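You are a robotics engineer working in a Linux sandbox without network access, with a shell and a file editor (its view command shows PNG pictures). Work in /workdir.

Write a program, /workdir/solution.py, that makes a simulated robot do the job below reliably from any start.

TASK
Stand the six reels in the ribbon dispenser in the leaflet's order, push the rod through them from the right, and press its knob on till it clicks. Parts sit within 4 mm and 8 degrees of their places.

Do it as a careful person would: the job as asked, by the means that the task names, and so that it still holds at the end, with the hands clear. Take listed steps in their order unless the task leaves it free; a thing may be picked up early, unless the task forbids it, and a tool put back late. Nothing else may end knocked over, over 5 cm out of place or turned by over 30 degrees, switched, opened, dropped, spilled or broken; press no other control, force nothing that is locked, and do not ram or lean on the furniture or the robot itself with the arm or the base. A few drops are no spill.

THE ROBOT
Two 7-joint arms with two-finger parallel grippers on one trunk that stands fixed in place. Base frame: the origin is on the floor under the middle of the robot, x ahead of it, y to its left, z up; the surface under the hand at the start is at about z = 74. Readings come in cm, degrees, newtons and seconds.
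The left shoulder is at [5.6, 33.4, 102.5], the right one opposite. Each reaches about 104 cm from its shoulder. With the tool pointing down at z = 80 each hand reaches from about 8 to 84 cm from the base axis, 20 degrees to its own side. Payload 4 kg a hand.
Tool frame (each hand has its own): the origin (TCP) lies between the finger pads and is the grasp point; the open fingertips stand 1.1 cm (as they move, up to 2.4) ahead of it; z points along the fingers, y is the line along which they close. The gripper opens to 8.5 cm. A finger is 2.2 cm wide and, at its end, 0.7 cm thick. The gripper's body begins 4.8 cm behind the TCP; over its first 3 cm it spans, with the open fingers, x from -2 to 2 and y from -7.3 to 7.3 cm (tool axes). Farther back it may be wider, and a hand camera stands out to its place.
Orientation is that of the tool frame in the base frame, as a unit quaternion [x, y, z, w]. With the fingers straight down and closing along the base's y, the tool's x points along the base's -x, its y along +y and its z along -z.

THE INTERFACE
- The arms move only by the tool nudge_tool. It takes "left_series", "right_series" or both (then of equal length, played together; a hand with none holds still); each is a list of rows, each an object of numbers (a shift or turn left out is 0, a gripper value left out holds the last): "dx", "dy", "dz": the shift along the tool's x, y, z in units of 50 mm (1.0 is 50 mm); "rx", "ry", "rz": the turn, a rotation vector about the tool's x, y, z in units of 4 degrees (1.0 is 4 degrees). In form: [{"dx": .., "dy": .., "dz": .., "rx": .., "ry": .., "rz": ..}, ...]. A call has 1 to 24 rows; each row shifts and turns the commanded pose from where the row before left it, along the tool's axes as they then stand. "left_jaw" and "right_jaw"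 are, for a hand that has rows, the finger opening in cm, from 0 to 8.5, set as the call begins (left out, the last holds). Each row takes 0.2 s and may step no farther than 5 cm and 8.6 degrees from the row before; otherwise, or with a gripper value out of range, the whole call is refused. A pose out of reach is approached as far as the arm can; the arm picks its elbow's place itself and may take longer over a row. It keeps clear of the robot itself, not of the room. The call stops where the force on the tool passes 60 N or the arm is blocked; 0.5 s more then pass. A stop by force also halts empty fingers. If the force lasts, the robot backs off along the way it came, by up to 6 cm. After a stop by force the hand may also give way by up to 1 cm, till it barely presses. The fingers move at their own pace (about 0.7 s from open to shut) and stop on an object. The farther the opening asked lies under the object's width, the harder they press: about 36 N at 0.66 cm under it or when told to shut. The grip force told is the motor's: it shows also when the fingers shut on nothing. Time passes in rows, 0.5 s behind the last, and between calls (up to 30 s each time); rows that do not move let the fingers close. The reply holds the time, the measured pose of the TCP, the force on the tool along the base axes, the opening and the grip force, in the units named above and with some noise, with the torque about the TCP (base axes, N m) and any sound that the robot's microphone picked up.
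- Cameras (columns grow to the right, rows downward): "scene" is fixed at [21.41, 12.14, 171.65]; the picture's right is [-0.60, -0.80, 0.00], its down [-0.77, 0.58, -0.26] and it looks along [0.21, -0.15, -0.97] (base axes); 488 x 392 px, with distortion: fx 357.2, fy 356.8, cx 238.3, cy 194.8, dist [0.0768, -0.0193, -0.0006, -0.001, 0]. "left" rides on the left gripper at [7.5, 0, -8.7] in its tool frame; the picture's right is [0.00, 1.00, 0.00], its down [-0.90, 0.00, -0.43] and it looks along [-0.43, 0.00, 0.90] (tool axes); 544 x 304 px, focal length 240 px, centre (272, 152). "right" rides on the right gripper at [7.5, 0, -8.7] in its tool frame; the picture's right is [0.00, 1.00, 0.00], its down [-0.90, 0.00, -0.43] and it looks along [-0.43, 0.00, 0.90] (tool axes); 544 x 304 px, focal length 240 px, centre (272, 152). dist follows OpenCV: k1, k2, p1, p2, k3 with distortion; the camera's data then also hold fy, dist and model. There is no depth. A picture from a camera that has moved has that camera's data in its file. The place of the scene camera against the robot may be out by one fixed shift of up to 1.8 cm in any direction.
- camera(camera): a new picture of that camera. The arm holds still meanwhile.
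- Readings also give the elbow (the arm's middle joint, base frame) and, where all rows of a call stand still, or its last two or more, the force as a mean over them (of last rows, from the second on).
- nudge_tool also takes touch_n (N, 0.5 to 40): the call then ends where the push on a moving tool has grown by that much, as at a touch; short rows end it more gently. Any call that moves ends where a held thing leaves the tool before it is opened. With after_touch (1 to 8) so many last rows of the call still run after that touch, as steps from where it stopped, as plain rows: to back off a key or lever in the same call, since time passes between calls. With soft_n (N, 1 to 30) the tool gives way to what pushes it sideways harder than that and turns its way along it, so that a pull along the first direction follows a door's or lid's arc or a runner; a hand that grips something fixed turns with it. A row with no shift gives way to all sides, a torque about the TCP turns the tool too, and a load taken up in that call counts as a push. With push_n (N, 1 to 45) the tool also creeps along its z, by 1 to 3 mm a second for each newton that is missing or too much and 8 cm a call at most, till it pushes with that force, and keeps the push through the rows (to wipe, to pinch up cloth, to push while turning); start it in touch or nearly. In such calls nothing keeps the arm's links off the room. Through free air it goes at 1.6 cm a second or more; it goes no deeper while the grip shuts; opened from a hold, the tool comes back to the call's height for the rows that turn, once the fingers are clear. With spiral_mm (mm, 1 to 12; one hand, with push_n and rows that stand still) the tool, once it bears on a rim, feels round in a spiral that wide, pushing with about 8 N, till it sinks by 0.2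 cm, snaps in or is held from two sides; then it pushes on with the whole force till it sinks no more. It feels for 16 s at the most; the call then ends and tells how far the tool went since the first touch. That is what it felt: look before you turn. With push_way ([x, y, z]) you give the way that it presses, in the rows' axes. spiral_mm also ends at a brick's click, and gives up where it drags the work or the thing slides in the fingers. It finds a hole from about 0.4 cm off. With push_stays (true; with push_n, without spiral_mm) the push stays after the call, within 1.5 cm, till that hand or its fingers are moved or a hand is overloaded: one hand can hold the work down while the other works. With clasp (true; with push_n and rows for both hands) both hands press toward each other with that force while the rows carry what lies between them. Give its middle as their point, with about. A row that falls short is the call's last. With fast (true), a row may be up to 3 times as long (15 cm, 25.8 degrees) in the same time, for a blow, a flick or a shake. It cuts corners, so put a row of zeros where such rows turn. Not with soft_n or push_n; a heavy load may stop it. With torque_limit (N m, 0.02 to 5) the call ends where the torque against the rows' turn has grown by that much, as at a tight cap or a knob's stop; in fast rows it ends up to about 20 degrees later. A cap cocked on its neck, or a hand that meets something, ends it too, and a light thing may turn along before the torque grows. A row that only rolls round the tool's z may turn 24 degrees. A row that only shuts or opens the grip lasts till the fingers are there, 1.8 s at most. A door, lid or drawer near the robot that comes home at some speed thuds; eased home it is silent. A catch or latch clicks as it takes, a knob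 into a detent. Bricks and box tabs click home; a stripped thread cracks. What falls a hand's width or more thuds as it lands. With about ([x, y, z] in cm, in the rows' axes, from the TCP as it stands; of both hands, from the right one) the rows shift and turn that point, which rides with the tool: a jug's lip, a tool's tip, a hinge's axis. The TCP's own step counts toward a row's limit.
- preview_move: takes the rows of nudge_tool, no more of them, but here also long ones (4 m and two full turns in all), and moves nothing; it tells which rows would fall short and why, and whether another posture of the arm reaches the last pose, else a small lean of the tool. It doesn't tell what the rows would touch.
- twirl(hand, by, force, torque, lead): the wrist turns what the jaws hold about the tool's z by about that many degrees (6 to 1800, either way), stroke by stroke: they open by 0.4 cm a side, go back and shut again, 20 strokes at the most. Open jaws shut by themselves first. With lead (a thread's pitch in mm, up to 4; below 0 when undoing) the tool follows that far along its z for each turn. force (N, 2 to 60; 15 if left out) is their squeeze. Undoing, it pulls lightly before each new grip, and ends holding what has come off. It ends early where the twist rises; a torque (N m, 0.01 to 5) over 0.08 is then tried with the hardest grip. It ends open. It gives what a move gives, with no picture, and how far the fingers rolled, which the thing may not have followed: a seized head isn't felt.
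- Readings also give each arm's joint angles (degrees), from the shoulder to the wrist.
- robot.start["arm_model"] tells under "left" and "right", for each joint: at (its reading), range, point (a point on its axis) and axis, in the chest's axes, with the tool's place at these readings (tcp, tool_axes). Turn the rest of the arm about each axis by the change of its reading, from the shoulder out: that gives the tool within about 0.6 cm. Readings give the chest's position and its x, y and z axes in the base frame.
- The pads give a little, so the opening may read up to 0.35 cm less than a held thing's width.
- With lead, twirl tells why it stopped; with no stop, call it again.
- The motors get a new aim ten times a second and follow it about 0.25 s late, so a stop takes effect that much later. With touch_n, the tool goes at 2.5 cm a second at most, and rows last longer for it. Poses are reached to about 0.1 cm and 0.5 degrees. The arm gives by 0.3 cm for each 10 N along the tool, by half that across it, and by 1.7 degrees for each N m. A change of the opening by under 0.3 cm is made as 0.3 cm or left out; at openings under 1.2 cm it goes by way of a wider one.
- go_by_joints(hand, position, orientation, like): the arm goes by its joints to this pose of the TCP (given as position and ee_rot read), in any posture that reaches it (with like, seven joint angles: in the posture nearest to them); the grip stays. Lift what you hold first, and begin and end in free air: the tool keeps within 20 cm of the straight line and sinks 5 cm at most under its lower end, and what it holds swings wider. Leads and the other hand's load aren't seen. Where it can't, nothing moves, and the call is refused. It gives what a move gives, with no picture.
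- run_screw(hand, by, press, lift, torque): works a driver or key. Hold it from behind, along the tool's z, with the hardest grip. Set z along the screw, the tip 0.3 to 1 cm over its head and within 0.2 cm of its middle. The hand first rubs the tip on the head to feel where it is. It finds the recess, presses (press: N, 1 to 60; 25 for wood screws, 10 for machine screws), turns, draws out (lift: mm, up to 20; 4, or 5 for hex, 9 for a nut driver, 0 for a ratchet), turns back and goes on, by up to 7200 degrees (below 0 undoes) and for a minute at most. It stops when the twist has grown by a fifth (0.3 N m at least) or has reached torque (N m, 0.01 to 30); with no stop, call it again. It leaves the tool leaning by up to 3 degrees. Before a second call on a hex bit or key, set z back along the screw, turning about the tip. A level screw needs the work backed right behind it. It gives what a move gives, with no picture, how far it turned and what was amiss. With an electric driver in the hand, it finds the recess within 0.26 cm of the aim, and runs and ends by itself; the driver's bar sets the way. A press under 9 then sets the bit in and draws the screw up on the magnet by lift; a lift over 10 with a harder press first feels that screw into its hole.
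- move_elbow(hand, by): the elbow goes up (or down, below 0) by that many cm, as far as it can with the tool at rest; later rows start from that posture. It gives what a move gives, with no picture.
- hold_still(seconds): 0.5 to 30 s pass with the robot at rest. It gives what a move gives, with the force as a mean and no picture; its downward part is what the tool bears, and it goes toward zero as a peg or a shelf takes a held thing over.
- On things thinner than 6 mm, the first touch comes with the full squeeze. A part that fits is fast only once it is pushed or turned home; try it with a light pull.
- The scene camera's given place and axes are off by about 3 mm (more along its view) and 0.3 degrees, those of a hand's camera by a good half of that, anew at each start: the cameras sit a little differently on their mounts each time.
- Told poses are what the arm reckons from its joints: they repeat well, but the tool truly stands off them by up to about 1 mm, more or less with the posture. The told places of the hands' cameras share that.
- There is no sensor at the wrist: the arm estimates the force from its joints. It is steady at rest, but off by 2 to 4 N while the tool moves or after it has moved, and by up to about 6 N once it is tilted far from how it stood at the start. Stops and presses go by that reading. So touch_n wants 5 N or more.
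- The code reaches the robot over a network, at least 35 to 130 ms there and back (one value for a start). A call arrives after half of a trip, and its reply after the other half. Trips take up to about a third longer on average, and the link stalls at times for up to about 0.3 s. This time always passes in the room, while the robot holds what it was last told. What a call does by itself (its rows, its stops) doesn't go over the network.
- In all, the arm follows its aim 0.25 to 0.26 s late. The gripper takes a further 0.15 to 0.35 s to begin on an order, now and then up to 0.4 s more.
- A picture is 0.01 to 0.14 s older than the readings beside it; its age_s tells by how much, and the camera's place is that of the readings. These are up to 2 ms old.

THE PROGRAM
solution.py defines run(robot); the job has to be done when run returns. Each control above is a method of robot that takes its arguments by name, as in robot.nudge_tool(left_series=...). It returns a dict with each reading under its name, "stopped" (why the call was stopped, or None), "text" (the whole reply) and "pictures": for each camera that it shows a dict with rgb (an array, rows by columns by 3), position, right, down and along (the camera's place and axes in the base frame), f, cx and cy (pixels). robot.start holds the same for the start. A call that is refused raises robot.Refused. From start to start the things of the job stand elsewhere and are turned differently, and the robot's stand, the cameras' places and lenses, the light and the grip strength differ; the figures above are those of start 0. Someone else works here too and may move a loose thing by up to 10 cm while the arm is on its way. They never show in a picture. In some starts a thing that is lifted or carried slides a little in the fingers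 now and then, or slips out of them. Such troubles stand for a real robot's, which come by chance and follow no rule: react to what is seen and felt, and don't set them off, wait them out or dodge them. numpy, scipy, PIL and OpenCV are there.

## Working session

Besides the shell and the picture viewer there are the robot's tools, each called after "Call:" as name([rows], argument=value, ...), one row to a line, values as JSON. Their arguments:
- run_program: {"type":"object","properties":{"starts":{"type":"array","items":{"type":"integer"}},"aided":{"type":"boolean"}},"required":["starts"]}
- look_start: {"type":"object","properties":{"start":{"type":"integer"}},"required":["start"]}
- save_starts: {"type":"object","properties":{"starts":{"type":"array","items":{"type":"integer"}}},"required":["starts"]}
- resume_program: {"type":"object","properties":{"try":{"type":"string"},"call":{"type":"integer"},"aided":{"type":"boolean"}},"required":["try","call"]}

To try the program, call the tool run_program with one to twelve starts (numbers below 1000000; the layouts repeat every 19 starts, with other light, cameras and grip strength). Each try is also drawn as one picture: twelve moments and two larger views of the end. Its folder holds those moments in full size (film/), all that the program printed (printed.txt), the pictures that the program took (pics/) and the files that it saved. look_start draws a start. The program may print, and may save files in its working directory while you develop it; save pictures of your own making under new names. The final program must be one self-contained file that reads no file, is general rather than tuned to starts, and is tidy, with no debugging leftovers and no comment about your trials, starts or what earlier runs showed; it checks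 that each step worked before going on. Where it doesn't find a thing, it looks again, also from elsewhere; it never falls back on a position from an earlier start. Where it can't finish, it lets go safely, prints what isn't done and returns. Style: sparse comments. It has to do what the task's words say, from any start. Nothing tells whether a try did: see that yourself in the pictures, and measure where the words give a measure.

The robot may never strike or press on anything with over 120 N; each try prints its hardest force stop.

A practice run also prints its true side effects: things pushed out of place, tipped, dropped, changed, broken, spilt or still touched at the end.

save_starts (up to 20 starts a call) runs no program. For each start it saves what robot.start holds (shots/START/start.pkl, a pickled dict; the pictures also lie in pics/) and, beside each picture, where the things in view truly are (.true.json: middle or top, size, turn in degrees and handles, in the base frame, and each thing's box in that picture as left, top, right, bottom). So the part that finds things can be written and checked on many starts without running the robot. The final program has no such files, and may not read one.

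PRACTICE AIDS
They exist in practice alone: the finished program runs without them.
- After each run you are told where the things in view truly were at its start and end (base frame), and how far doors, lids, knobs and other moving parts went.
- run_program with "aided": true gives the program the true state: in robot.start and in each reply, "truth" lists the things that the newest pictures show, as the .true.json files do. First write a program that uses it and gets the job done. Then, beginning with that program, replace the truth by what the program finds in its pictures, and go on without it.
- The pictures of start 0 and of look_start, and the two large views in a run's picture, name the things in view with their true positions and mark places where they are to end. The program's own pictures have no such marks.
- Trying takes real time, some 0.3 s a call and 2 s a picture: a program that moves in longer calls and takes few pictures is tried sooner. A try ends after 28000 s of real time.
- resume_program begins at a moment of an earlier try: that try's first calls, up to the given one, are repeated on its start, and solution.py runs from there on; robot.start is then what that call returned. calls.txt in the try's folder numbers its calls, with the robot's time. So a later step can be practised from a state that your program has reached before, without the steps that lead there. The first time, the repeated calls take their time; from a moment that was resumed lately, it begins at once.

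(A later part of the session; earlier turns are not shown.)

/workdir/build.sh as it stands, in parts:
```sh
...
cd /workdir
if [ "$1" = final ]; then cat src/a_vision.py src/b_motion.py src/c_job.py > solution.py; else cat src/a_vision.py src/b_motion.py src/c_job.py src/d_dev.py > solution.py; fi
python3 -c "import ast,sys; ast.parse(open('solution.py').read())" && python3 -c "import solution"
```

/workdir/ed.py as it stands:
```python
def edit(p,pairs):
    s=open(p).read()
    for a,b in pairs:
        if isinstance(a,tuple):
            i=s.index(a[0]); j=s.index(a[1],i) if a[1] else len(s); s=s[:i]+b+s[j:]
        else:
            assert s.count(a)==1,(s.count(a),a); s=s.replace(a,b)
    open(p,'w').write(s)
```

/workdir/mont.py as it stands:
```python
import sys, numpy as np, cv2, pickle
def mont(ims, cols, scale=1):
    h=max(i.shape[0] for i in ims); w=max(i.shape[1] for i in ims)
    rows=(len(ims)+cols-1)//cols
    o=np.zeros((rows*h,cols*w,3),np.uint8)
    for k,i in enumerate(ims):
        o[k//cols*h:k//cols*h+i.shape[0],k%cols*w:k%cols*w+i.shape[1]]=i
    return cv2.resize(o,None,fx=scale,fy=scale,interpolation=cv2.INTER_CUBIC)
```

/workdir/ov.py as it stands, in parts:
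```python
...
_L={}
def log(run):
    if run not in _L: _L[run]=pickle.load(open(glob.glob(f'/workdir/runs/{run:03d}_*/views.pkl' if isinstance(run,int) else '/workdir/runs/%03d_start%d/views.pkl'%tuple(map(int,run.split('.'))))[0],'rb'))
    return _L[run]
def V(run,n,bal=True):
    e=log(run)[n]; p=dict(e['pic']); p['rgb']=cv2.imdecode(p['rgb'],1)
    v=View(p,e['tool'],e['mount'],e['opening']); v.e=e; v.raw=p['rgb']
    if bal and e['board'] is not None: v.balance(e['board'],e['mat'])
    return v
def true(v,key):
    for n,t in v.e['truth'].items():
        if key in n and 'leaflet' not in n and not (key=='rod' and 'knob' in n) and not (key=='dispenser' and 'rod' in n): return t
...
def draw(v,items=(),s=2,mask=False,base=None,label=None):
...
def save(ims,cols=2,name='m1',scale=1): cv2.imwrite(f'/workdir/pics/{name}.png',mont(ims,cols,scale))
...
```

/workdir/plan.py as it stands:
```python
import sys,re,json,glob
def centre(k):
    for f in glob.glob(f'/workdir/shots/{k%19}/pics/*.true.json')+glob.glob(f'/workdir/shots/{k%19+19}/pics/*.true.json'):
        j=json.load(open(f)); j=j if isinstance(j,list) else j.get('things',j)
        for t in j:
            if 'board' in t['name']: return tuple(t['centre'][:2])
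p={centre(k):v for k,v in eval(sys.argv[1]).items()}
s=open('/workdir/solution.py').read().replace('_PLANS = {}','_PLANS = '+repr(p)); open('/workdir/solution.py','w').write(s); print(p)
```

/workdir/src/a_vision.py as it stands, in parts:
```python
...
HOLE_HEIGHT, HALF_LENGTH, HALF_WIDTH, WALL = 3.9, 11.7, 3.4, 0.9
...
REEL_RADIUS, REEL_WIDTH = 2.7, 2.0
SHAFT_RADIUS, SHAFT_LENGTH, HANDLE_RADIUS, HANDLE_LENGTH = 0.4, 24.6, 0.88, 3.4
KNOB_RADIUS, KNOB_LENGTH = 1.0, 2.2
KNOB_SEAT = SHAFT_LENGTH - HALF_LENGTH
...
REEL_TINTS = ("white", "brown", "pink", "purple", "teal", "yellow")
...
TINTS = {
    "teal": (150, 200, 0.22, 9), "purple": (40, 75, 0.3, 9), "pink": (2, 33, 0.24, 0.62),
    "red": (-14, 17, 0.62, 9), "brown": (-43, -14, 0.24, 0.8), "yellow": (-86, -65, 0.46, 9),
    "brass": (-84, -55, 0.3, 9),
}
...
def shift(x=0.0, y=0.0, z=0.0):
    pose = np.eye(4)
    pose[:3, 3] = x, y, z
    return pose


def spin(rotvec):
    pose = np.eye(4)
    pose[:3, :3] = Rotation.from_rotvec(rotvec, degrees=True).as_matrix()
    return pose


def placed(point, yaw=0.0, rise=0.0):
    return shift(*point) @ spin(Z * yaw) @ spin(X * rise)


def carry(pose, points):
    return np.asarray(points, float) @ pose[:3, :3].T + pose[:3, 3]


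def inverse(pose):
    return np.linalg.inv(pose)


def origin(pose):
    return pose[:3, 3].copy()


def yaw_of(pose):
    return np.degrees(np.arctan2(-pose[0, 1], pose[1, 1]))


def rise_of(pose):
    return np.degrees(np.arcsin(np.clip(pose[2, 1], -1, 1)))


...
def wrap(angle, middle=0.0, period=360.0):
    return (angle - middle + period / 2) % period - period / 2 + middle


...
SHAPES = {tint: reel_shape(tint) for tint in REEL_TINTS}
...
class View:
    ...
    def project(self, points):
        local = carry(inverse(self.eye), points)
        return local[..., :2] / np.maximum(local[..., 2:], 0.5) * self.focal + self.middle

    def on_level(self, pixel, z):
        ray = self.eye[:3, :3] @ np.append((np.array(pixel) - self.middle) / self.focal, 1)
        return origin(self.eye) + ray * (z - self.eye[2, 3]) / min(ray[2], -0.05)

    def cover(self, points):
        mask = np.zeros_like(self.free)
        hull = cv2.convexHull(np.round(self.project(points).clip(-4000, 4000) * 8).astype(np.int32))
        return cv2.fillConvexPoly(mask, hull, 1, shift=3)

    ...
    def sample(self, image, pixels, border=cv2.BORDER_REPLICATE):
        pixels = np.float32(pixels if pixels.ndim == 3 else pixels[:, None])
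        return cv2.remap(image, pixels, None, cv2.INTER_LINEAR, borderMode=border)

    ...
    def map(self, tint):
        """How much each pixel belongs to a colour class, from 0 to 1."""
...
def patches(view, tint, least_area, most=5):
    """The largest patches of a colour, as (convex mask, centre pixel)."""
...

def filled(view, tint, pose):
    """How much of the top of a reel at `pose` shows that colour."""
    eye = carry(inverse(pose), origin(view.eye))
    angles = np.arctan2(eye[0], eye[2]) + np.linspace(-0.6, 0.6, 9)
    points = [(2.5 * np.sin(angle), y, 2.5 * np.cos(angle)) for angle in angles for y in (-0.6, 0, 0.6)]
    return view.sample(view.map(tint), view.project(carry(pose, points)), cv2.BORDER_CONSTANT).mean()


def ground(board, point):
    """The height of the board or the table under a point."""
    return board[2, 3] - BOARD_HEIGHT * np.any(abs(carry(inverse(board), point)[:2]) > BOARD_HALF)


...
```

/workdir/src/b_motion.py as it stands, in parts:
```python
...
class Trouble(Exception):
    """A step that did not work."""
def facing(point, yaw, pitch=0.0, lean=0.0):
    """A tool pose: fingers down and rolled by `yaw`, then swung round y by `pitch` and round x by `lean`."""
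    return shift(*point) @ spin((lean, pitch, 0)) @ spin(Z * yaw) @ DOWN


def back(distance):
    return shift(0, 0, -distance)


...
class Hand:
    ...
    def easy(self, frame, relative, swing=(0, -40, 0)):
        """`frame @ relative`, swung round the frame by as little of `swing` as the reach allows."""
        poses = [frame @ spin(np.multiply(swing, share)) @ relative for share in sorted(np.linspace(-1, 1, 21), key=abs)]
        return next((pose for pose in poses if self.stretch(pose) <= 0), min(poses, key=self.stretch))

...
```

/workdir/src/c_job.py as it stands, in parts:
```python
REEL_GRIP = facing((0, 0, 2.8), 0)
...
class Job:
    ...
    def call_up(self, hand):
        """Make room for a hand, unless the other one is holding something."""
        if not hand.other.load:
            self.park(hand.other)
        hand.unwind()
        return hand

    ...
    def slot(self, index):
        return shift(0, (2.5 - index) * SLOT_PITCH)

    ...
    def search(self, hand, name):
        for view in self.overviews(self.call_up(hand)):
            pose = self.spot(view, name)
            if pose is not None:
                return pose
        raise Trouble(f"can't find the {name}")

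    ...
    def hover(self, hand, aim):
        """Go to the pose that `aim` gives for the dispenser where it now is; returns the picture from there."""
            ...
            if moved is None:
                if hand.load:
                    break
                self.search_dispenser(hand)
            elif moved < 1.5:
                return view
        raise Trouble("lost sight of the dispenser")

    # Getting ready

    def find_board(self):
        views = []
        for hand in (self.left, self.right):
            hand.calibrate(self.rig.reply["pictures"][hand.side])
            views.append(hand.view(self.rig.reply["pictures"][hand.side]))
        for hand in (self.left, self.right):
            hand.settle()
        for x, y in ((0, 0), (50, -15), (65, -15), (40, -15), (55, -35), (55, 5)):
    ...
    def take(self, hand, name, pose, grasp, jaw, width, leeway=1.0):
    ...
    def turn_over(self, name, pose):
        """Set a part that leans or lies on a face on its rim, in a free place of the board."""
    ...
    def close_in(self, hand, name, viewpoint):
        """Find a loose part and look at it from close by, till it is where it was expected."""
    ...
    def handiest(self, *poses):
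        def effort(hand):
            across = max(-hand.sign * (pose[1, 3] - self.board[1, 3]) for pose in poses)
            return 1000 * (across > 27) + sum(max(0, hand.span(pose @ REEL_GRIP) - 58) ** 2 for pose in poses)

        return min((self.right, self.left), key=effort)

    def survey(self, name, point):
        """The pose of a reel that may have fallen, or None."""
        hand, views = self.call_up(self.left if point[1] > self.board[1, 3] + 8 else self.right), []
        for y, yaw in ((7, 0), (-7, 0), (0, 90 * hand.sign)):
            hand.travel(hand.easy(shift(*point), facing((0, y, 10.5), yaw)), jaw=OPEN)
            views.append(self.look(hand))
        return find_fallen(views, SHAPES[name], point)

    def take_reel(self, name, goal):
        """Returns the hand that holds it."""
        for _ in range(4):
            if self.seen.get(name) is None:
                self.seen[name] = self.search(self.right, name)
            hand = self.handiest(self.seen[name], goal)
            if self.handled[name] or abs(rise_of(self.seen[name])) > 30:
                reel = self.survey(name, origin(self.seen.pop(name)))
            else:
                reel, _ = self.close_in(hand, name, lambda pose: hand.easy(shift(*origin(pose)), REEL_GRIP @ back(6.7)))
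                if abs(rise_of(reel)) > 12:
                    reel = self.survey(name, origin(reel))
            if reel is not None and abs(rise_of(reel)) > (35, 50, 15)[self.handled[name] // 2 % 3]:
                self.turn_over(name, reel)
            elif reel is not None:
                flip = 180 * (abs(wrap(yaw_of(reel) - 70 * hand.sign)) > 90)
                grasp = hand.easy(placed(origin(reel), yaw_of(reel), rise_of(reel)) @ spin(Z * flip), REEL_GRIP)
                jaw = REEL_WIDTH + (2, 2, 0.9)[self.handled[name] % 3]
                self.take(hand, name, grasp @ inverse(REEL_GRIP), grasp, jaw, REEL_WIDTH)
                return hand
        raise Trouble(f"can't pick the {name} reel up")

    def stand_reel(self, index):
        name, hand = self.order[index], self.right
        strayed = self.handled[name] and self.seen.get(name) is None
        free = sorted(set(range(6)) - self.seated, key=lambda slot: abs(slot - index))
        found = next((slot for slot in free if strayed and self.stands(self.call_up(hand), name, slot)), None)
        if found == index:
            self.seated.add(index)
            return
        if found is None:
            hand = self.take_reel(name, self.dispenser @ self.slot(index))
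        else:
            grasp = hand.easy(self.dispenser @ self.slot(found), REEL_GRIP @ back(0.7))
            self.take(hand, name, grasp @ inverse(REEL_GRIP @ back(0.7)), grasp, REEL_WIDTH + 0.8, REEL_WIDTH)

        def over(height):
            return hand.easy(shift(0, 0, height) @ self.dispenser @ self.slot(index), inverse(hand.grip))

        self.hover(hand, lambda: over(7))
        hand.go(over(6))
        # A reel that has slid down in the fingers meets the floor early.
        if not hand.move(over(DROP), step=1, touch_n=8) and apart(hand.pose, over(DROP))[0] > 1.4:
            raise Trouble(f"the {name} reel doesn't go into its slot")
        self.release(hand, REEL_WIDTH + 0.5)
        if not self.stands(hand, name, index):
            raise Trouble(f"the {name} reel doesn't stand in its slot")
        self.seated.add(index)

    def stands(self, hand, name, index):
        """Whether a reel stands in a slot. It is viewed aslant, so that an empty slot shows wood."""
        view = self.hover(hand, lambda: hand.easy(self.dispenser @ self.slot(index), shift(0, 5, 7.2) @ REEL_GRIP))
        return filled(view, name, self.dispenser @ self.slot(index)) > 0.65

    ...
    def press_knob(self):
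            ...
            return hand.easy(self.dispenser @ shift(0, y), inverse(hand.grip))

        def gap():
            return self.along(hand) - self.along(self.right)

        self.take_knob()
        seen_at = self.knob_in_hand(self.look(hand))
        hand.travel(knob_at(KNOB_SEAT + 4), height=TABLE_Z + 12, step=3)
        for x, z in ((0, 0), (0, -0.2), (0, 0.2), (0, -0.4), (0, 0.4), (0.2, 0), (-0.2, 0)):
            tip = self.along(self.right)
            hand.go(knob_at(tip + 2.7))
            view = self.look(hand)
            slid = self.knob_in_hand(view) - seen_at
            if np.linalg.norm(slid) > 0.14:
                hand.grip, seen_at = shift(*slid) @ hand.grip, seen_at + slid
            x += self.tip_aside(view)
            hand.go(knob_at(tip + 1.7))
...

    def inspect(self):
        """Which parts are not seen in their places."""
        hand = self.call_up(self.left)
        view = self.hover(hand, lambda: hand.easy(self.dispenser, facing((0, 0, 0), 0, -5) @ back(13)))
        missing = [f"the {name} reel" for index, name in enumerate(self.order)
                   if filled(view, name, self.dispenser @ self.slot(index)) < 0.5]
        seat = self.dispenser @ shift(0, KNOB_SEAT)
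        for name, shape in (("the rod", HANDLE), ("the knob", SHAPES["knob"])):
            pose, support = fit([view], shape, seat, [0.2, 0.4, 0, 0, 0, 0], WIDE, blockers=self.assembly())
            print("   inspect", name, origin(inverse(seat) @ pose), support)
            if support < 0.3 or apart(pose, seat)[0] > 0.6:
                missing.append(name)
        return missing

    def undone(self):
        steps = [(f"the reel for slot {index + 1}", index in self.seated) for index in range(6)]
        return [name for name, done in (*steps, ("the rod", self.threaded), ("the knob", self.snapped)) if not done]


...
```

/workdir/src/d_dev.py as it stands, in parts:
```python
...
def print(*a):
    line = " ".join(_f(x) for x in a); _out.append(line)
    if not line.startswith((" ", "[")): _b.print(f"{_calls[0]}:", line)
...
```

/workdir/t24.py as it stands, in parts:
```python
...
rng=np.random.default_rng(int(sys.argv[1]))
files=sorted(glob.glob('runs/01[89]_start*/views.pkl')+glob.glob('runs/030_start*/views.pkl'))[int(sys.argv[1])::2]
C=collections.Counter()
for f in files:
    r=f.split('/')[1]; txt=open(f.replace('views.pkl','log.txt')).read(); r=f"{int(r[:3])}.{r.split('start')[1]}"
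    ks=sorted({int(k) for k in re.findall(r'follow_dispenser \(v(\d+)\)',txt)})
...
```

```bash
cd /workdir && for d in runs/01[89]_* runs/03[01]_*; do echo "$(basename $d) $(grep -m1 'knob in hand' $d/log.txt | sed 's/.*hand//' | cut -c1-22) | $(grep 'knob on' $d/log.txt | awk '{printf "z%s g%s  ",$4,$5}') | fed $(grep -c 'fed -10' $d/log.txt) | $(grep -m1 -E '   knob \[' $d/log.txt | awk '{print $4}') $(grep -m1 -E 'spot v[0-9]+ knob' $d/log.txt | sed 's/.*TRUE//' | cut -d, -f3 | cut -c1-5)"; done; python3 ov.py 31.59 p 45
```

```text
018_start1  [ 0.01  0.02 -0.03] 0 | z0 gTrue   | fed 1 | 76.22]  76.2
018_start15  [0.01 0.08 0.02] 0.94 | z0 gTrue   | fed 1 | 76.24]  76.2
018_start16  [0.   0.08 0.04] 0.92 | z0 gTrue   | fed 1 | 76.33]  76.2
018_start17  [-0.    0.01 -0.06] 0 | z0 gTrue   | fed 1 | 76.34]  76.2
018_start18  [ 0.01  0.03 -0.02] 0 | z0 gTrue   | fed 1 | 76.32]  76.2
018_start19  [-0.    0.02  0.02] 0 | z0 gTrue   | fed 1 | 76.25]  76.2
018_start20  [0.01 0.12 0.04] 0.94 | z0 gTrue   | fed 2 | 76.31]  76.2
018_start21  [-0.01  0.05  0.08] 0 | z0 gTrue   | fed 1 | 76.25]  76.2
018_start22  [0.   0.09 0.09] 0.90 | z0 gTrue   | fed 1 | 76.25]  76.2
018_start23  [-0.    0.12  0.11] 0 | z0 gTrue   | fed 1 | 76.26]  76.2
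018_start5  [0.01 0.11 0.21] 0.91 | z0 gTrue  z0.15 gFalse  z-0.15 gFalse   | fed 1 | 76.27]  76.2
018_start9  [ 0.01  0.06 -0.08] 0 | z0 gTrue   | fed 1 | 76.27]  76.2
019_start24  [-0.    0.06  0.1 ] 0 | z0 g0.27   | fed 2 | 76.24]  76.2
019_start25  [ 0.01  0.02 -0.  ] 0 | z0 g0.28   | fed 1 | 76.27]  76.2
019_start26  [ 0.01  0.02 -0.1 ] 0 | z0 g0.24   | fed 1 | 76.32]  76.2
019_start5  |  | fed 0 |   76.2
030_start39  [ 0.01 -0.05 -0.11] 0 | z0 g0.77  z-0.20 g0.95  z0.20 g0.25   | fed 1 | 76.29]  76.2
030_start40  [0.   0.06 0.14] 0.90 | z0 g0.22   | fed 1 | 76.22]  76.2
030_start41  [-0.    0.21  0.09] 0 | z0 g0.23   | fed 1 | 76.26]  76.2
030_start42  [0.   0.17 0.17] 0.87 | z0 g0.26   | fed 1 | 76.21]  76.2
030_start43  [0.01 0.07 0.07] 0.94 | z0 g0.18   | fed 1 | 76.26]  76.2
030_start44  [0.   0.1  0.08] 0.92 | z0 g0.41   | fed 1 | 76.25]  76.2
030_start45  [-0.    0.08  0.07] 0 | z0 g1.02  z-0.20 g1.22  z0.20 g0.39   | fed 1 | 76.22]  76.2
030_start46  [0.   0.11 0.1 ] 0.94 | z0 g0.31   | fed 1 | 76.23]  76.2
030_start47  [0.01 0.16 0.08] 0.91 | z0 g0.34   | fed 1 | 76.22]  76.2
030_start48  [0.   0.09 0.06] 0.94 | z0 g0.27   | fed 1 | 76.25]  76.2
030_start49  [0.01 0.02 0.04] 0.92 | z0 g0.26   | fed 1 | 76.29]  76.2
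030_start5  [0.01 0.12 0.03] 0.89 | z0 g0.87  z-0.20 g1.11  z0.20 g0.43   | fed 1 | 76.32]  76.2
031_start50  [-0.    0.05  0.04] 0 | z0 g0.15   | fed 1 | 76.31]  76.2
031_start51  [ 0.    0.07 -0.04] 0 | z0 g0.10   | fed 2 | 76.31]  76.2
031_start52  [0.01 0.12 0.03] 0.92 | z0 g0.20   | fed 1 | 76.32]  76.2
031_start53  [0.   0.09 0.06] 0.94 | z0 g0.94  z-0.20 g0.97  z0.20 g0.27   | fed 1 | 76.31]  76.2
031_start54  [ 0.01  0.12 -0.02] 0 | z0 g0.73  z-0.20 g0.91  z0.20 g0.17   | fed 1 | 76.3  76.2
031_start55  [-0.    0.04  0.01] 0 | z0 g0.89  z-0.20 g1.08  z0.20 g0.27   | fed 2 | 76.31]  76.2
031_start56  [0.   0.17 0.15] 0.92 | z0 g0.23   | fed 1 | 76.2  76.2
031_start57  [ 0.01  0.09 -0.14] 0 | z0 g0.88  z-0.20 g0.93  z0.20 g0.31   | fed 1 | 76.37]  76.2
031_start58  [ 0.01  0.04 -0.1 ] 0 | z0 g0.93  z-0.20 g0.96  z0.20 g0.22   | fed 2 | 76.42]  76.2
031_start59  [ 0.    0.02 -0.04] 0 | z0 g0.23   | fed 1 | 76.32]  76.2
031_start60  [ 0.01  0.07 -0.02] 0 | z0 g0.22   | fed 1 | 76.29]  76.2
031_start61  [0.01 0.11 0.09] 0.91 | z0 g0.25   | fed 1 | 76.21]  76.2
```

View /workdir/pics/m1.png

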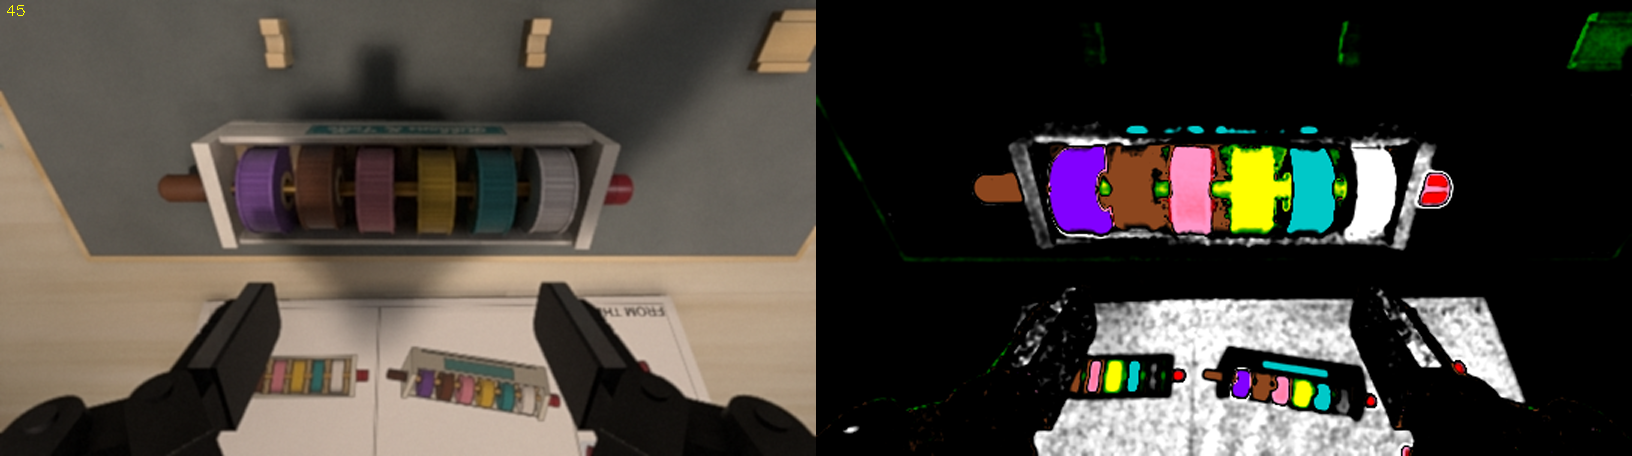

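```bash
cd /workdir && cat > t25.py <<'EOF'
import ov, glob, re
from ov import *
rows=[]
for f in sorted(glob.glob('runs/01[89]_start*/views.pkl')+glob.glob('runs/03[01]_start*/views.pkl')):
    r=f.split('/')[1]; txt=open(f.replace('views.pkl','log.txt')).read(); r=f"{int(r[:3])}.{r.split('start')[1]}"
    S=collections.defaultdict(list)
    for k,name,x,y,z in re.findall(r'spot v(\d+) (\w+) \[ *(\S+) +(\S+) +(\S+) *\]',txt):
        if name=='rod': continue
        v=V(r,int(k)); c=np.array([float(x),float(y),float(z)]); sh=SHAPES[name].parts[0]
        m=cv2.erode(v.cover(c+ (sh.corners)*0.75),np.ones((2,2)))&v.free
        ch=v.chroma[m>0]
        if len(ch)>10: S[name].append((np.median(np.linalg.norm(ch,axis=1)),np.degrees(np.arctan2(*np.median(ch,0)[::-1])),v.map(sh.tint)[m>0].mean()))
    rows.append((r,S)); ov._L.clear()
for name in (*REEL_TINTS,'knob'):
    a=np.array([x for r,S in rows for x in S[name]]); who=[r for r,S in rows for x in S[name]]
    h=wrap(a[:,1],np.median(a[:,1]) if name!='teal' else 175)
    print(name,len(a),'sat',np.percentile(a[:,0],[0,5,50,95,100]),'hue',np.percentile(h,[0,5,50,95,100]).round(),'map',np.percentile(a[:,2],[0,5,50]),who[a[:,2].argmin()],TINTS.get(SHAPES[name].parts[0].tint))
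EOF
python3 t25.py
```

```text
white 88 sat [0.05 0.06 0.07 0.09 0.09] hue [-9. -1. 17. 40. 53.] map [0.41 0.73 0.83] 18.1 None
brown 84 sat [0.45 0.46 0.48 0.51 0.57] hue [-33. -31. -29. -27. -26.] map [0.84 0.86 0.95] 18.5 (-43, -14, 0.24, 0.8)
pink 84 sat [0.42 0.44 0.47 0.49 0.52] hue [12. 13. 17. 21. 21.] map [0.84 0.85 0.87] 19.26 (2, 33, 0.24, 0.62)
purple 84 sat [0.63 0.64 0.68 0.76 0.77] hue [53. 54. 56. 61. 62.] map [0.77 0.78 0.81] 18.17 (40, 75, 0.3, 9)
teal 82 sat [0.48 0.51 0.55 0.75 0.77] hue [170. 172. 173. 177. 178.] map [0.72 0.74 0.8 ] 30.42 (150, 200, 0.22, 9)
yellow 83 sat [0.78 0.78 0.83 0.89 0.93] hue [-76. -76. -74. -73. -73.] map [0.84 0.85 0.89] 30.42 (-86, -65, 0.46, 9)
knob 87 sat [0.87 0.89 1.   1.06 1.07] hue [6. 7. 8. 9. 9.] map [0.79 0.81 0.89] 31.58 (-14, 17, 0.62, 9)
```

```bash
cd /workdir && cat > e9.py <<'EOF'
from ed import edit
edit('src/a_vision.py',[
(('def filled(','def ground('),'''def filled(view, tint, pose, radius=2.5):
    """How much of the top of a round part at `pose` shows that colour."""
    eye = carry(inverse(pose), origin(view.eye))
    angles = np.arctan2(eye[0], eye[2]) + np.linspace(-0.6, 0.6, 9)
    points = radius * np.array([(np.sin(angle), y, np.cos(angle)) for angle in angles for y in (-0.24, 0, 0.24)])
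    return view.sample(view.map(tint), view.project(carry(pose, points)), cv2.BORDER_CONSTANT).mean()


'''),
])
edit('src/c_job.py',[
("((0, 0), (0, -0.2), (0, 0.2), (0, -0.4), (0, 0.4), (0.2, 0), (-0.2, 0))","((0, 0.1), (0, 0.3), (0, -0.1), (0, 0.5), (0, -0.3), (0.2, 0.1), (-0.2, 0.1))"),
(('    def inspect(','    def undone('),'''    def inspect(self):
        """Which parts are not seen in their places."""
        view = self.look_into(self.left)
        parts = [(f"the {name} reel", name, self.slot(index), 2.5) for index, name in enumerate(self.order)]
        parts += [("the rod", "brown", shift(0, -HALF_LENGTH - 1.9), HANDLE_RADIUS),
                  ("the knob", "red", shift(0, KNOB_SEAT + 0.3), KNOB_RADIUS)]
        print("   inspect", np.array([filled(view, tint, self.dispenser @ pose, radius) for name, tint, pose, radius in parts]))
        return [name for name, tint, pose, radius in parts if filled(view, tint, self.dispenser @ pose, radius) < 0.4]

'''),
('''    # Getting ready
''','''    def look_into(self, hand):
        return self.hover(self.call_up(hand), lambda: hand.easy(self.dispenser, facing((0, 0, 0), 0, -5) @ back(13)))

    def in_dispenser(self, point, margin):
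        return np.all(abs(carry(inverse(self.dispenser), point)[:2]) < (HALF_WIDTH + margin, HALF_LENGTH + margin))

    # Getting ready
'''),
('''        if found is None:
            hand = self.take_reel''','''        if found is None:
            if strayed:
                view = self.look_into(hand)
                points = [view.on_level(centre, self.dispenser[2, 3] + 1) for _, centre in patches(view, name, 500)]
                self.seen[name] = next((shift(*point) for point in points if self.in_dispenser(point, 3)), None)
            hand = self.take_reel'''),
('''                jaw = REEL_WIDTH + (2, 2, 0.9)[self.handled[name] % 3]
''','''                jaw = REEL_WIDTH + (0.9 if self.in_dispenser(origin(reel), 0) or self.handled[name] % 3 == 2 else 2)
'''),
])
EOF
python3 e9.py && ./build.sh && python3 plan.py "{0: [('white', 2, 1, (0,-1.7,0)), ('teal', 2, 1, (-2.5,-4,0)), ('yellow', 2, 1, (0,1.7,0)), ('pink', 2, 1, 40), ('brown', 2, 1, (-3,3,0))], 14:[('white', 2, 1, 75),('teal', 2, 1, (-1.5,-8,0)), ('pink', 2, 1, (-3.3,0,0)),('purple', 2, 1, (0,-2.5,0))], 18:[('teal', 2, 1, 60), ('brown', 2, 1, (0,3.4,0)), ('purple', 2, 1, (-2,1.7,0))]}"
```

```text
{(46.4, -9.0): [('white', 2, 1, (0, -1.7, 0)), ('teal', 2, 1, (-2.5, -4, 0)), ('yellow', 2, 1, (0, 1.7, 0)), ('pink', 2, 1, 40), ('brown', 2, 1, (-3, 3, 0))], (47.0, -14.7): [('white', 2, 1, 75), ('teal', 2, 1, (-1.5, -8, 0)), ('pink', 2, 1, (-3.3, 0, 0)), ('purple', 2, 1, (0, -2.5, 0))], (51.3, -18.7): [('teal', 2, 1, 60), ('brown', 2, 1, (0, 3.4, 0)), ('purple', 2, 1, (-2, 1.7, 0))]}
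```

Call:
run_program(starts=[0,14,18], aided=true)

```text
start 0: the program ran to its end; ended at 153 s after 90 calls; force stops 0; side effects: none; picture: runs/032_start0/film.png
truly, at the start (base frame, cm): ribbon dispenser middle [55.4, -5.5, 77.3], turned -90.0 degrees; white tulle reel middle [37.1, -28.8, 77.3], turned 0.0 degrees; teal tulle reel middle [37.1, 16.0, 77.3], turned 0.0 degrees; yellow satin reel middle [37.1, -34.0, 77.3], turned 0.0 degrees; pink lace reel middle [37.1, 5.6, 77.3], turned 0.0 degrees; brown velvet reel middle [37.1, -23.6, 77.3], turned 0.0 degrees; purple satin reel middle [37.1, 10.8, 77.3], turned 0.0 degrees; dispenser rod middle [44.9, -13.4, 76.6], turned -180.0 degrees; rod knob middle [44.8, 11.0, 76.2], turned 160.0 degrees; reel project board middle [46.4, -9.0, 75.3], turned -90.0 degrees; dispenser leaflet middle [80.2, -8.1, 87.3], turned -92.0 degrees
truly, at the end (base frame, cm): ribbon dispenser middle [55.4, -5.5, 77.3], turned -90.0 degrees; white tulle reel middle [55.3, -2.6, 78.7], turned -79.0 degrees; teal tulle reel middle [37.1, 16.0, 77.3], turned 0.0 degrees; yellow satin reel middle [37.1, -34.0, 77.3], turned 0.0 degrees; pink lace reel middle [37.1, 5.6, 77.3], turned 0.0 degrees; brown velvet reel middle [37.1, -23.6, 77.3], turned 0.0 degrees; purple satin reel middle [37.1, 10.8, 77.3], turned 0.0 degrees; dispenser rod middle [44.9, -13.4, 76.6], turned -180.0 degrees; rod knob middle [44.8, 11.0, 76.2], turned 160.0 degrees
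22: DROP white [55.39  1.3  84.54] yaw -0.1 rise -0.1
24: Setback: the white has slipped out of the right hand.
39: Setback: missed the white.
54: Setback: missed the white.
69: Setback: missed the white.
84: Setback: missed the white.
89: Not done: the reel for slot 1, the reel for slot 2, the reel for slot 3, the reel for slot 4, the reel for slot 5, the reel for slot 6, the rod, the knob.
BAD knob-rod 24.4 cpu 19 views 25 END NOT DONE

start 14: the program ran to its end; ended at 308 s after 168 calls; force stops 0; side effects: none; picture: runs/032_start14/film.png
truly, at the start (base frame, cm): ribbon dispenser middle [56.0, -11.2, 77.3], turned -90.0 degrees; white tulle reel middle [37.7, -34.5, 77.3], turned 0.0 degrees; teal tulle reel middle [37.6, 10.3, 77.3], turned 0.0 degrees; yellow satin reel middle [37.8, -39.7, 77.3], turned 0.0 degrees; pink lace reel middle [37.6, -0.1, 77.3], turned 0.0 degrees; brown velvet reel middle [37.7, -29.3, 77.3], turned 0.0 degrees; purple satin reel middle [37.6, 5.1, 77.3], turned 0.0 degrees; dispenser rod middle [45.5, -19.1, 76.6], turned -180.0 degrees; rod knob middle [45.3, 5.4, 76.2], turned 160.0 degrees; reel project board middle [47.0, -14.7, 75.3], turned -90.0 degrees; dispenser leaflet middle [79.1, -8.7, 87.3], turned -95.0 degrees
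truly, at the end (base frame, cm): ribbon dispenser middle [56.0, -11.2, 77.3], turned -89.0 degrees; white tulle reel middle [56.0, -1.9, 79.2], turned 74.0 degrees; teal tulle reel middle [37.6, 10.3, 77.3], turned 0.0 degrees; yellow satin reel middle [37.8, -39.7, 77.3], turned 0.0 degrees; pink lace reel middle [37.6, -0.1, 77.3], turned 0.0 degrees; brown velvet reel middle [37.7, -29.3, 77.3], turned 0.0 degrees; purple satin reel middle [37.6, 5.1, 77.3], turned 0.0 degrees; dispenser rod middle [45.5, -19.1, 76.6], turned -180.0 degrees; rod knob middle [45.3, 5.3, 76.2], turned 160.0 degrees
22: DROP white [55.98 -2.5  84.46] yaw 1.4 rise 75.2
24: Setback: the white has slipped out of the right hand.
57: Setback: missed the white.
88: Setback: the fingers met something beside the white.
129: Setback: can't find the white.
162: Setback: missed the white.
167: Not done: the reel for slot 1, the reel for slot 2, the reel for slot 3, the reel for slot 4, the reel for slot 5, the reel for slot 6, the rod, the knob.
BAD knob-rod 24.4 cpu 33 views 63 END NOT DONE

start 18: the program ran to its end; ended at 602 s after 337 calls; force stops 0; side effects: none; picture: runs/032_start18/film.png
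truly, at the start (base frame, cm): ribbon dispenser middle [63.6, -10.9, 77.3], turned -90.0 degrees; white tulle reel middle [41.1, -38.1, 77.3], turned -3.0 degrees; teal tulle reel middle [43.1, 6.6, 77.3], turned -3.0 degrees; yellow satin reel middle [40.9, -43.3, 77.3], turned -3.0 degrees; pink lace reel middle [42.6, -3.7, 77.3], turned -3.0 degrees; brown velvet reel middle [41.3, -32.9, 77.3], turned -3.0 degrees; purple satin reel middle [42.8, 1.4, 77.3], turned -3.0 degrees; dispenser rod middle [49.6, -23.1, 76.6], turned 177.0 degrees; rod knob middle [50.5, 1.4, 76.2], turned 157.0 degrees; reel project board middle [51.3, -18.7, 75.3], turned -93.0 degrees; dispenser leaflet middle [85.0, -16.2, 87.3], turned -91.0 degrees
truly, at the end (base frame, cm): ribbon dispenser middle [63.5, -10.1, 77.3], turned -90.0 degrees; white tulle reel middle [63.4, -1.6, 78.4], turned 180.0 degrees; teal tulle reel middle [63.6, -5.0, 78.5], turned 1.0 degrees; yellow satin reel middle [63.6, -8.4, 78.5], turned 0.0 degrees; pink lace reel middle [63.6, -11.8, 78.5], turned 0.0 degrees; brown velvet reel middle [63.5, -15.2, 78.5], turned 0.0 degrees; purple satin reel middle [63.6, -18.5, 78.5], turned 1.0 degrees; dispenser rod middle [63.5, -11.3, 78.4], turned -180.0 degrees; rod knob middle [63.4, 2.7, 78.4], turned -180.0 degrees
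35: DROP teal [63.72 -5.84 84.75] yaw 1.0 rise 60.1
37: Setback: the teal has slipped out of the right hand.
66: Setback: the fingers met something beside the teal.
109: DROP brown [ 63.55 -12.49  84.4 ] yaw -0.1 rise 0.0
111: Setback: the brown has slipped out of the right hand.
143: DROP purple [ 61.57 -17.64  84.44] yaw 0.2 rise -0.2
145: Setback: the purple has slipped out of the right hand.
182: Setback: the purple has slipped out of the right hand.
336: Done.
GOOD knob-rod 14.0 cpu 37 views 83 END snapped
```

```bash
cd /workdir && for s in 0 14 18; do echo == $s; grep -E "DROP|Setback|survey|turn_over|grip (wh|te|pu)|inspect \[" runs/032_start$s/log.txt | cut -c1-150 | head -24; done; python3 - <<'EOF'
from ov import *
L=log('32.0'); ks=[k for k,e in enumerate(L) if 24<e['call']<39]; print(ks)
a=[draw(V('32.0',k),s=1,label=k) for k in ks[-3:]]
L=log('32.14'); ks=[k for k,e in enumerate(L) if 24<e['call']<57]; print(ks)
save(a+[draw(V('32.14',k),s=1,label=k) for k in ks[-3:]],3)
EOF
```

```text
== 0
   grip white 2.00 35.60
DROP white [55.39  1.3  84.54] yaw -0.1 rise -0.1
Setback: the white has slipped out of the right hand.
   grip white 1.16 0.00
Setback: missed the white.
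   grip white 1.16 0.00
Setback: missed the white.
   grip white 1.20 0.10
Setback: missed the white.
   grip white 1.24 0.10
Setback: missed the white.
== 14
   grip white 2.00 32.40
DROP white [55.98 -2.5  84.46] yaw 1.4 rise 75.2
Setback: the white has slipped out of the right hand.
   survey white [55.93 -1.16 79.24] yaw 179.8 rise 0.4 TRUE [56.0, -1.8, 79.2] 80.0 112
   grip white 3.00 31.00
Setback: missed the white.
   survey white [55.85 -1.   80.09] yaw 3.3 rise 39.4 TRUE [56.0, -1.8, 79.2] 79.0 112
Setback: the fingers met something beside the white.
   survey white None TRUE [56.0, -1.8, 79.2] 77.0 112
Setback: can't find the white.
   survey white [56.1  -1.19 78.95] yaw -178.7 rise 7.1 TRUE [56.0, -1.8, 79.2] 77.0 112
   grip white 3.04 32.10
Setback: missed the white.
== 18
   grip white 2.00 21.10
   grip teal 2.00 16.70
DROP teal [63.72 -5.84 84.75] yaw 1.0 rise 60.1
Setback: the teal has slipped out of the right hand.
   survey teal [63.56 -4.91 79.14] yaw 179.8 rise 20.5 TRUE [63.6, -4.9, 79.2] 81.0 112
Setback: the fingers met something beside the teal.
DROP brown [ 63.55 -12.49  84.4 ] yaw -0.1 rise 0.0
Setback: the brown has slipped out of the right hand.
   survey brown [ 53.07 -12.41  77.26] yaw -2.9 rise 1.1 TRUE [53.0, -12.4, 77.3] -2.0 90
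   grip purple 2.00 21.10
DROP purple [ 61.57 -17.64  84.44] yaw 0.2 rise -0.2
Setback: the purple has slipped out of the right hand.
   survey purple [ 53.55 -24.39  75.62] yaw -19.6 rise 86.6 TRUE [53.5, -24.4, 75.6] 62.0 0
[157] turn_over purple [ 53.55 -24.39  75.62] yaw -19.6 rise 86.6
   grip purple 5.29 20.40
   survey purple [ 42.48 -16.34  77.28] yaw -149.8 rise -1.1 TRUE [42.5, -16.4, 77.2] -150.0 90
   grip purple 2.00 17.10
Setback: the purple has slipped out of the right hand.
   survey purple [ 43.31 -17.25  77.32] yaw 34.3 rise 0.7 TRUE [43.3, -17.3, 77.3] -146.0 90
   grip purple 2.00 20.40
   inspect [1.   1.   1.   1.   1.   1.   1.   0.82]
[9, 10, 11, 12]
[9, 10, 11, 12, 13, 14, 15, 16, 17, 18, 19, 20]
```

View /workdir/pics/m1.png

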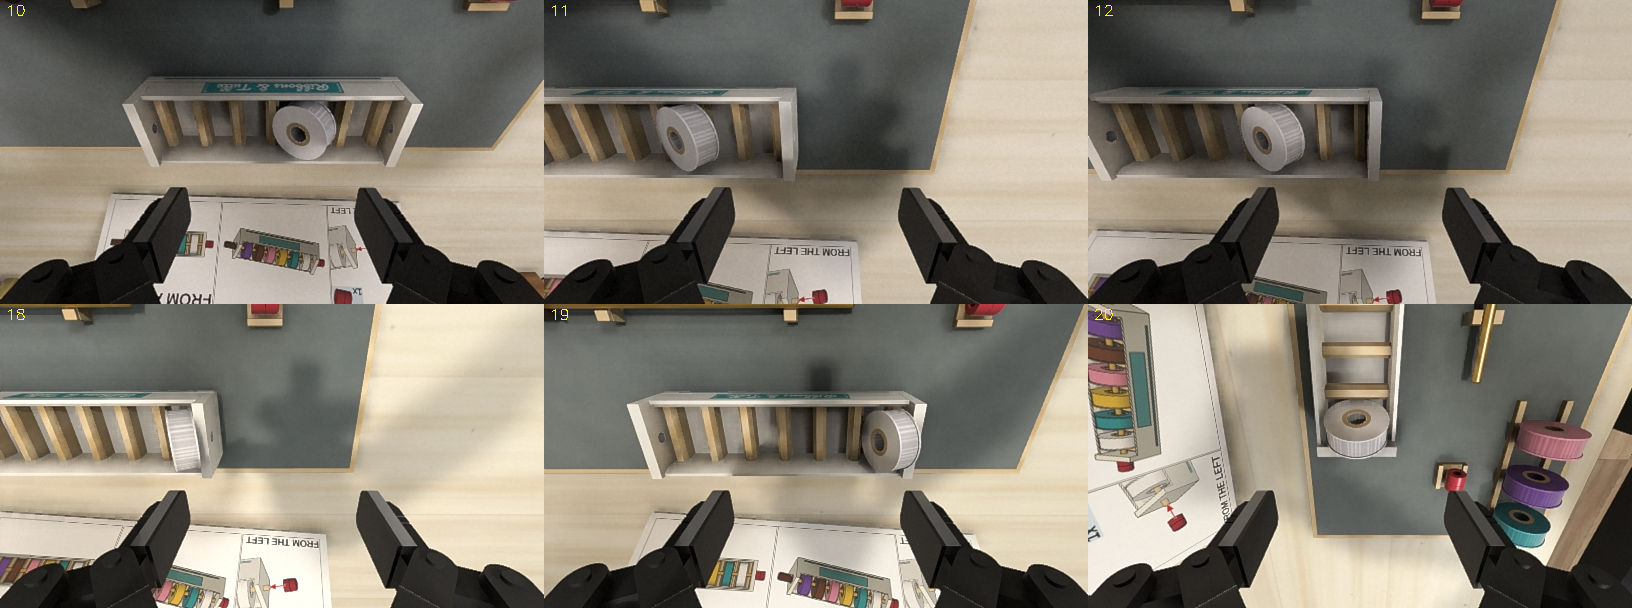

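```bash
cd /workdir && cat > e10.py <<'EOF'
from ed import edit
edit('src/c_job.py',[
(('    def take_reel(','        def over(height):'),'''    def strayed(self, name):
        """The pose of a reel that has dropped into the dispenser, or None."""
        hand = self.call_up(self.right)
        if self.handled[name] % 2:
            for index in set(range(6)) - self.seated:
                if self.stands(hand, name, index):
                    return self.dispenser @ self.slot(index)
        view = self.look_into(hand)
        points = [view.on_level(centre, self.dispenser[2, 3] + 1) for _, centre in patches(view, name, 500)]
        return next((self.survey(name, point) for point in points if self.in_dispenser(point, 3)), None)

    def locate_reel(self, name, goal):
        if self.seen.get(name) is None:
            if self.handled[name] and (reel := self.strayed(name)) is not None:
                return reel
            self.seen[name] = self.search(self.right, name)
        if self.handled[name] or abs(rise_of(self.seen[name])) > 30:
            return self.survey(name, origin(self.seen.pop(name)))
        hand = self.handiest(self.seen[name], goal)
        reel, _ = self.close_in(hand, name, lambda pose: hand.easy(shift(*origin(pose)), REEL_GRIP @ back(6.7)))
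        return reel if abs(rise_of(reel)) < 12 else self.survey(name, origin(reel))

    def take_reel(self, name, goal):
        """Returns the hand that holds it."""
        for _ in range(4):
            reel = self.locate_reel(name, goal)
            if reel is None:
                continue
            inside = self.in_dispenser(origin(reel), 0)
            if abs(rise_of(reel)) > (55 if inside else (35, 50, 15)[self.handled[name] // 2 % 3]):
                self.turn_over(name, reel)
                continue
            hand, grip = self.handiest(reel, goal), REEL_GRIP @ back(0.8 * inside)
            flip = 180 * (abs(wrap(yaw_of(reel) - 70 * hand.sign)) > 90)
            grasp = hand.easy(placed(origin(reel), yaw_of(reel), rise_of(reel)) @ spin(Z * flip), grip)
            jaw = REEL_WIDTH + (0.9 if inside or self.handled[name] % 3 == 2 else 2)
            self.take(hand, name, grasp @ inverse(grip), grasp, jaw, REEL_WIDTH)
            return hand
        raise Trouble(f"can't pick the {name} reel up")

    def stand_reel(self, index):
        name = self.order[index]
        hand = self.take_reel(name, self.dispenser @ self.slot(index))

'''),
])
EOF
python3 e10.py && python3 --version && ./build.sh && python3 plan.py "{0: [('white', 2, 1, (0,-1.7,0)), ('teal', 2, 1, (-2.5,-4,0)), ('yellow', 2, 1, (0,1.7,0)), ('pink', 2, 1, 40), ('brown', 2, 1, (-3,3,0))], 14:[('teal', 2, 1, (-1.5,-8,0)), ('yellow', 2, 1, 75),('pink', 2, 1, (-3.3,0,0)),('purple', 2, 1, (0,-2.5,0))]}"
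```

```text
Python 3.13.15
{(46.4, -9.0): [('white', 2, 1, (0, -1.7, 0)), ('teal', 2, 1, (-2.5, -4, 0)), ('yellow', 2, 1, (0, 1.7, 0)), ('pink', 2, 1, 40), ('brown', 2, 1, (-3, 3, 0))], (47.0, -14.7): [('teal', 2, 1, (-1.5, -8, 0)), ('yellow', 2, 1, 75), ('pink', 2, 1, (-3.3, 0, 0)), ('purple', 2, 1, (0, -2.5, 0))]}
```

Call:
run_program(starts=[0,14], aided=true)

```text
start 0: the program ran to its end; ended at 313 s after 190 calls; force stops 0; side effects: none; picture: runs/033_start0/film.png
truly, at the start (base frame, cm): ribbon dispenser middle [55.4, -5.5, 77.3], turned -90.0 degrees; white tulle reel middle [37.1, -28.8, 77.3], turned 0.0 degrees; teal tulle reel middle [37.1, 16.0, 77.3], turned 0.0 degrees; yellow satin reel middle [37.1, -34.0, 77.3], turned 0.0 degrees; pink lace reel middle [37.1, 5.6, 77.3], turned 0.0 degrees; brown velvet reel middle [37.1, -23.6, 77.3], turned 0.0 degrees; purple satin reel middle [37.1, 10.8, 77.3], turned 0.0 degrees; dispenser rod middle [44.9, -13.4, 76.6], turned -180.0 degrees; rod knob middle [44.8, 11.0, 76.2], turned 160.0 degrees; reel project board middle [46.4, -9.0, 75.3], turned -90.0 degrees; dispenser leaflet middle [80.2, -8.1, 87.3], turned -92.0 degrees
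truly, at the end (base frame, cm): ribbon dispenser middle [55.4, -5.5, 77.3], turned -90.0 degrees; white tulle reel middle [55.4, 3.6, 79.5], turned 73.0 degrees; teal tulle reel middle [37.1, 16.0, 77.3], turned 0.0 degrees; yellow satin reel middle [37.1, -34.0, 77.3], turned 0.0 degrees; pink lace reel middle [37.1, 5.6, 77.3], turned 0.0 degrees; brown velvet reel middle [37.1, -23.6, 77.3], turned 0.0 degrees; purple satin reel middle [37.1, 10.8, 77.3], turned 0.0 degrees; dispenser rod middle [44.9, -13.4, 76.6], turned -180.0 degrees; rod knob middle [44.8, 11.0, 76.2], turned 160.0 degrees
22: DROP white [55.5   1.32 84.56] yaw 0.0 rise -0.0
24: Setback: the white has slipped out of the right hand.
64: Setback: can't find the white.
104: Setback: can't find the white.
144: Setback: can't find the white.
184: Setback: can't find the white.
189: Not done: the reel for slot 1, the reel for slot 2, the reel for slot 3, the reel for slot 4, the reel for slot 5, the reel for slot 6, the rod, the knob.
BAD knob-rod 24.4 cpu 45 views 81 END NOT DONE

start 14: the program ran to its end; ended at 335 s after 184 calls; force stops 0; side effects: none; picture: runs/033_start14/film.png
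truly, at the start (base frame, cm): ribbon dispenser middle [56.0, -11.2, 77.3], turned -90.0 degrees; white tulle reel middle [37.7, -34.5, 77.3], turned 0.0 degrees; teal tulle reel middle [37.6, 10.3, 77.3], turned 0.0 degrees; yellow satin reel middle [37.8, -39.7, 77.3], turned 0.0 degrees; pink lace reel middle [37.6, -0.1, 77.3], turned 0.0 degrees; brown velvet reel middle [37.7, -29.3, 77.3], turned 0.0 degrees; purple satin reel middle [37.6, 5.1, 77.3], turned 0.0 degrees; dispenser rod middle [45.5, -19.1, 76.6], turned -180.0 degrees; rod knob middle [45.3, 5.4, 76.2], turned 160.0 degrees; reel project board middle [47.0, -14.7, 75.3], turned -90.0 degrees; dispenser leaflet middle [79.1, -8.7, 87.3], turned -95.0 degrees
truly, at the end (base frame, cm): ribbon dispenser middle [56.0, -11.2, 77.3], turned -90.0 degrees; white tulle reel middle [56.1, -2.7, 78.5], turned 0.0 degrees; teal tulle reel middle [56.1, -6.1, 78.4], turned 0.0 degrees; yellow satin reel middle [56.1, -9.5, 78.4], turned 0.0 degrees; pink lace reel middle [37.6, -0.1, 77.3], turned 0.0 degrees; brown velvet reel middle [37.7, -29.3, 77.3], turned 0.0 degrees; purple satin reel middle [37.6, 5.1, 77.3], turned 0.0 degrees; dispenser rod middle [45.5, -19.1, 76.6], turned -180.0 degrees; rod knob middle [45.3, 5.4, 76.2], turned 160.0 degrees
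35: DROP teal [ 54.55 -13.97  84.44] yaw 0.1 rise 0.1
37: Setback: the teal has slipped out of the right hand.
52: Setback: missed the teal.
103: DROP yellow [56.01 -9.56 84.51] yaw 1.5 rise 75.0
105: Setback: the yellow has slipped out of the right hand.
131: Setback: the fingers met something beside the yellow.
150: Setback: the fingers met something beside the yellow.
161: Setback: the fingers met something beside the yellow.
178: Setback: the fingers met something beside the yellow.
183: Not done: the reel for slot 3, the reel for slot 4, the reel for slot 5, the reel for slot 6, the rod, the knob.
BAD knob-rod 24.5 cpu 24 views 54 END NOT DONE
```

```bash
cd /workdir && for s in 0 14; do echo == $s; grep -E "DROP|Setback|survey|turn_over|grip (wh|te|ye)|inspect \[|!" runs/033_start$s/log.txt | cut -c1-130 | head -28; done; python3 - <<'EOF'
from ov import *
L=log('33.14'); ks=[k for k,e in enumerate(L) if 105<e['call']<131]; print(ks, true(V('33.14',ks[-1]),'yellow')['centre'])
a=[draw(V('33.14',k),s=1,label=k) for k in ks[-3:]]
ks=[k for k,e in enumerate(L) if 150<e['call']<161]; print(ks, true(V('33.14',ks[-1]),'yellow')['centre'])
save(a+[draw(V('33.14',k),s=1,label=k) for k in ks[-3:]],3)
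EOF
```

```text
== 0
   grip white 2.04 27.90
DROP white [55.5   1.32 84.56] yaw 0.0 rise -0.0
Setback: the white has slipped out of the right hand.
   survey white None TRUE [55.4, 3.6, 79.5] 73.0 126
Setback: can't find the white.
   survey white None TRUE [55.4, 3.6, 79.5] 73.0 126
Setback: can't find the white.
   survey white None TRUE [55.4, 3.6, 79.5] 73.0 126
Setback: can't find the white.
   survey white None TRUE [55.4, 3.6, 79.5] 73.0 126
Setback: can't find the white.
== 14
   grip white 2.00 32.40
   grip teal 2.00 24.60
DROP teal [ 54.55 -13.97  84.44] yaw 0.1 rise 0.1
Setback: the teal has slipped out of the right hand.
   grip teal 1.24 0.00
Setback: missed the teal.
   survey teal [ 56.04 -11.58  78.61] yaw 177.1 rise 83.0 TRUE [56.0, -11.6, 78.7] 34.0 173
[66] turn_over teal [ 56.04 -11.58  78.61] yaw 177.1 rise 83.0
   grip teal 5.48 31.30
   survey teal [ 38.39 -17.01  77.23] yaw 50.1 rise 1.1 TRUE [38.4, -17.0, 77.3] -130.0 90
   grip teal 2.00 24.80
   grip yellow 2.00 31.50
DROP yellow [56.01 -9.56 84.51] yaw 1.5 rise 75.0
Setback: the yellow has slipped out of the right hand.
   survey yellow [56.13 -8.48 79.19] yaw 177.6 rise 30.1 TRUE [56.1, -8.5, 79.1] 70.0 117
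      !130 ["stopped in row 4 (left hand): the force on the tool changed by as much as was asked; the commanded pose now lies on t
Setback: the fingers met something beside the yellow.
   survey yellow [56.19 -8.84 79.  ] yaw 179.4 rise 16.3 TRUE [56.1, -8.9, 79.1] 56.0 107
      !149 ["stopped in row 4 (right hand): the force on the tool changed by as much as was asked; the commanded pose now lies on 
Setback: the fingers met something beside the yellow.
      !160 ["stopped in row 6 (right hand): the force on the tool changed by as much as was asked; the commanded pose now lies on 
Setback: the fingers met something beside the yellow.
   survey yellow [56.08 -9.38 78.68] yaw 178.6 rise 0.7 TRUE [56.1, -9.5, 78.4] 0.0 90
      !177 ["stopped in row 6 (right hand): the force on the tool changed by as much as was asked; the commanded pose now lies on 
Setback: the fingers met something beside the yellow.
[29, 30, 31, 32, 33, 34, 35, 36, 37, 38] [56.1, -8.5, 79.1]
[45, 46, 47] [56.1, -9.5, 78.4]
```

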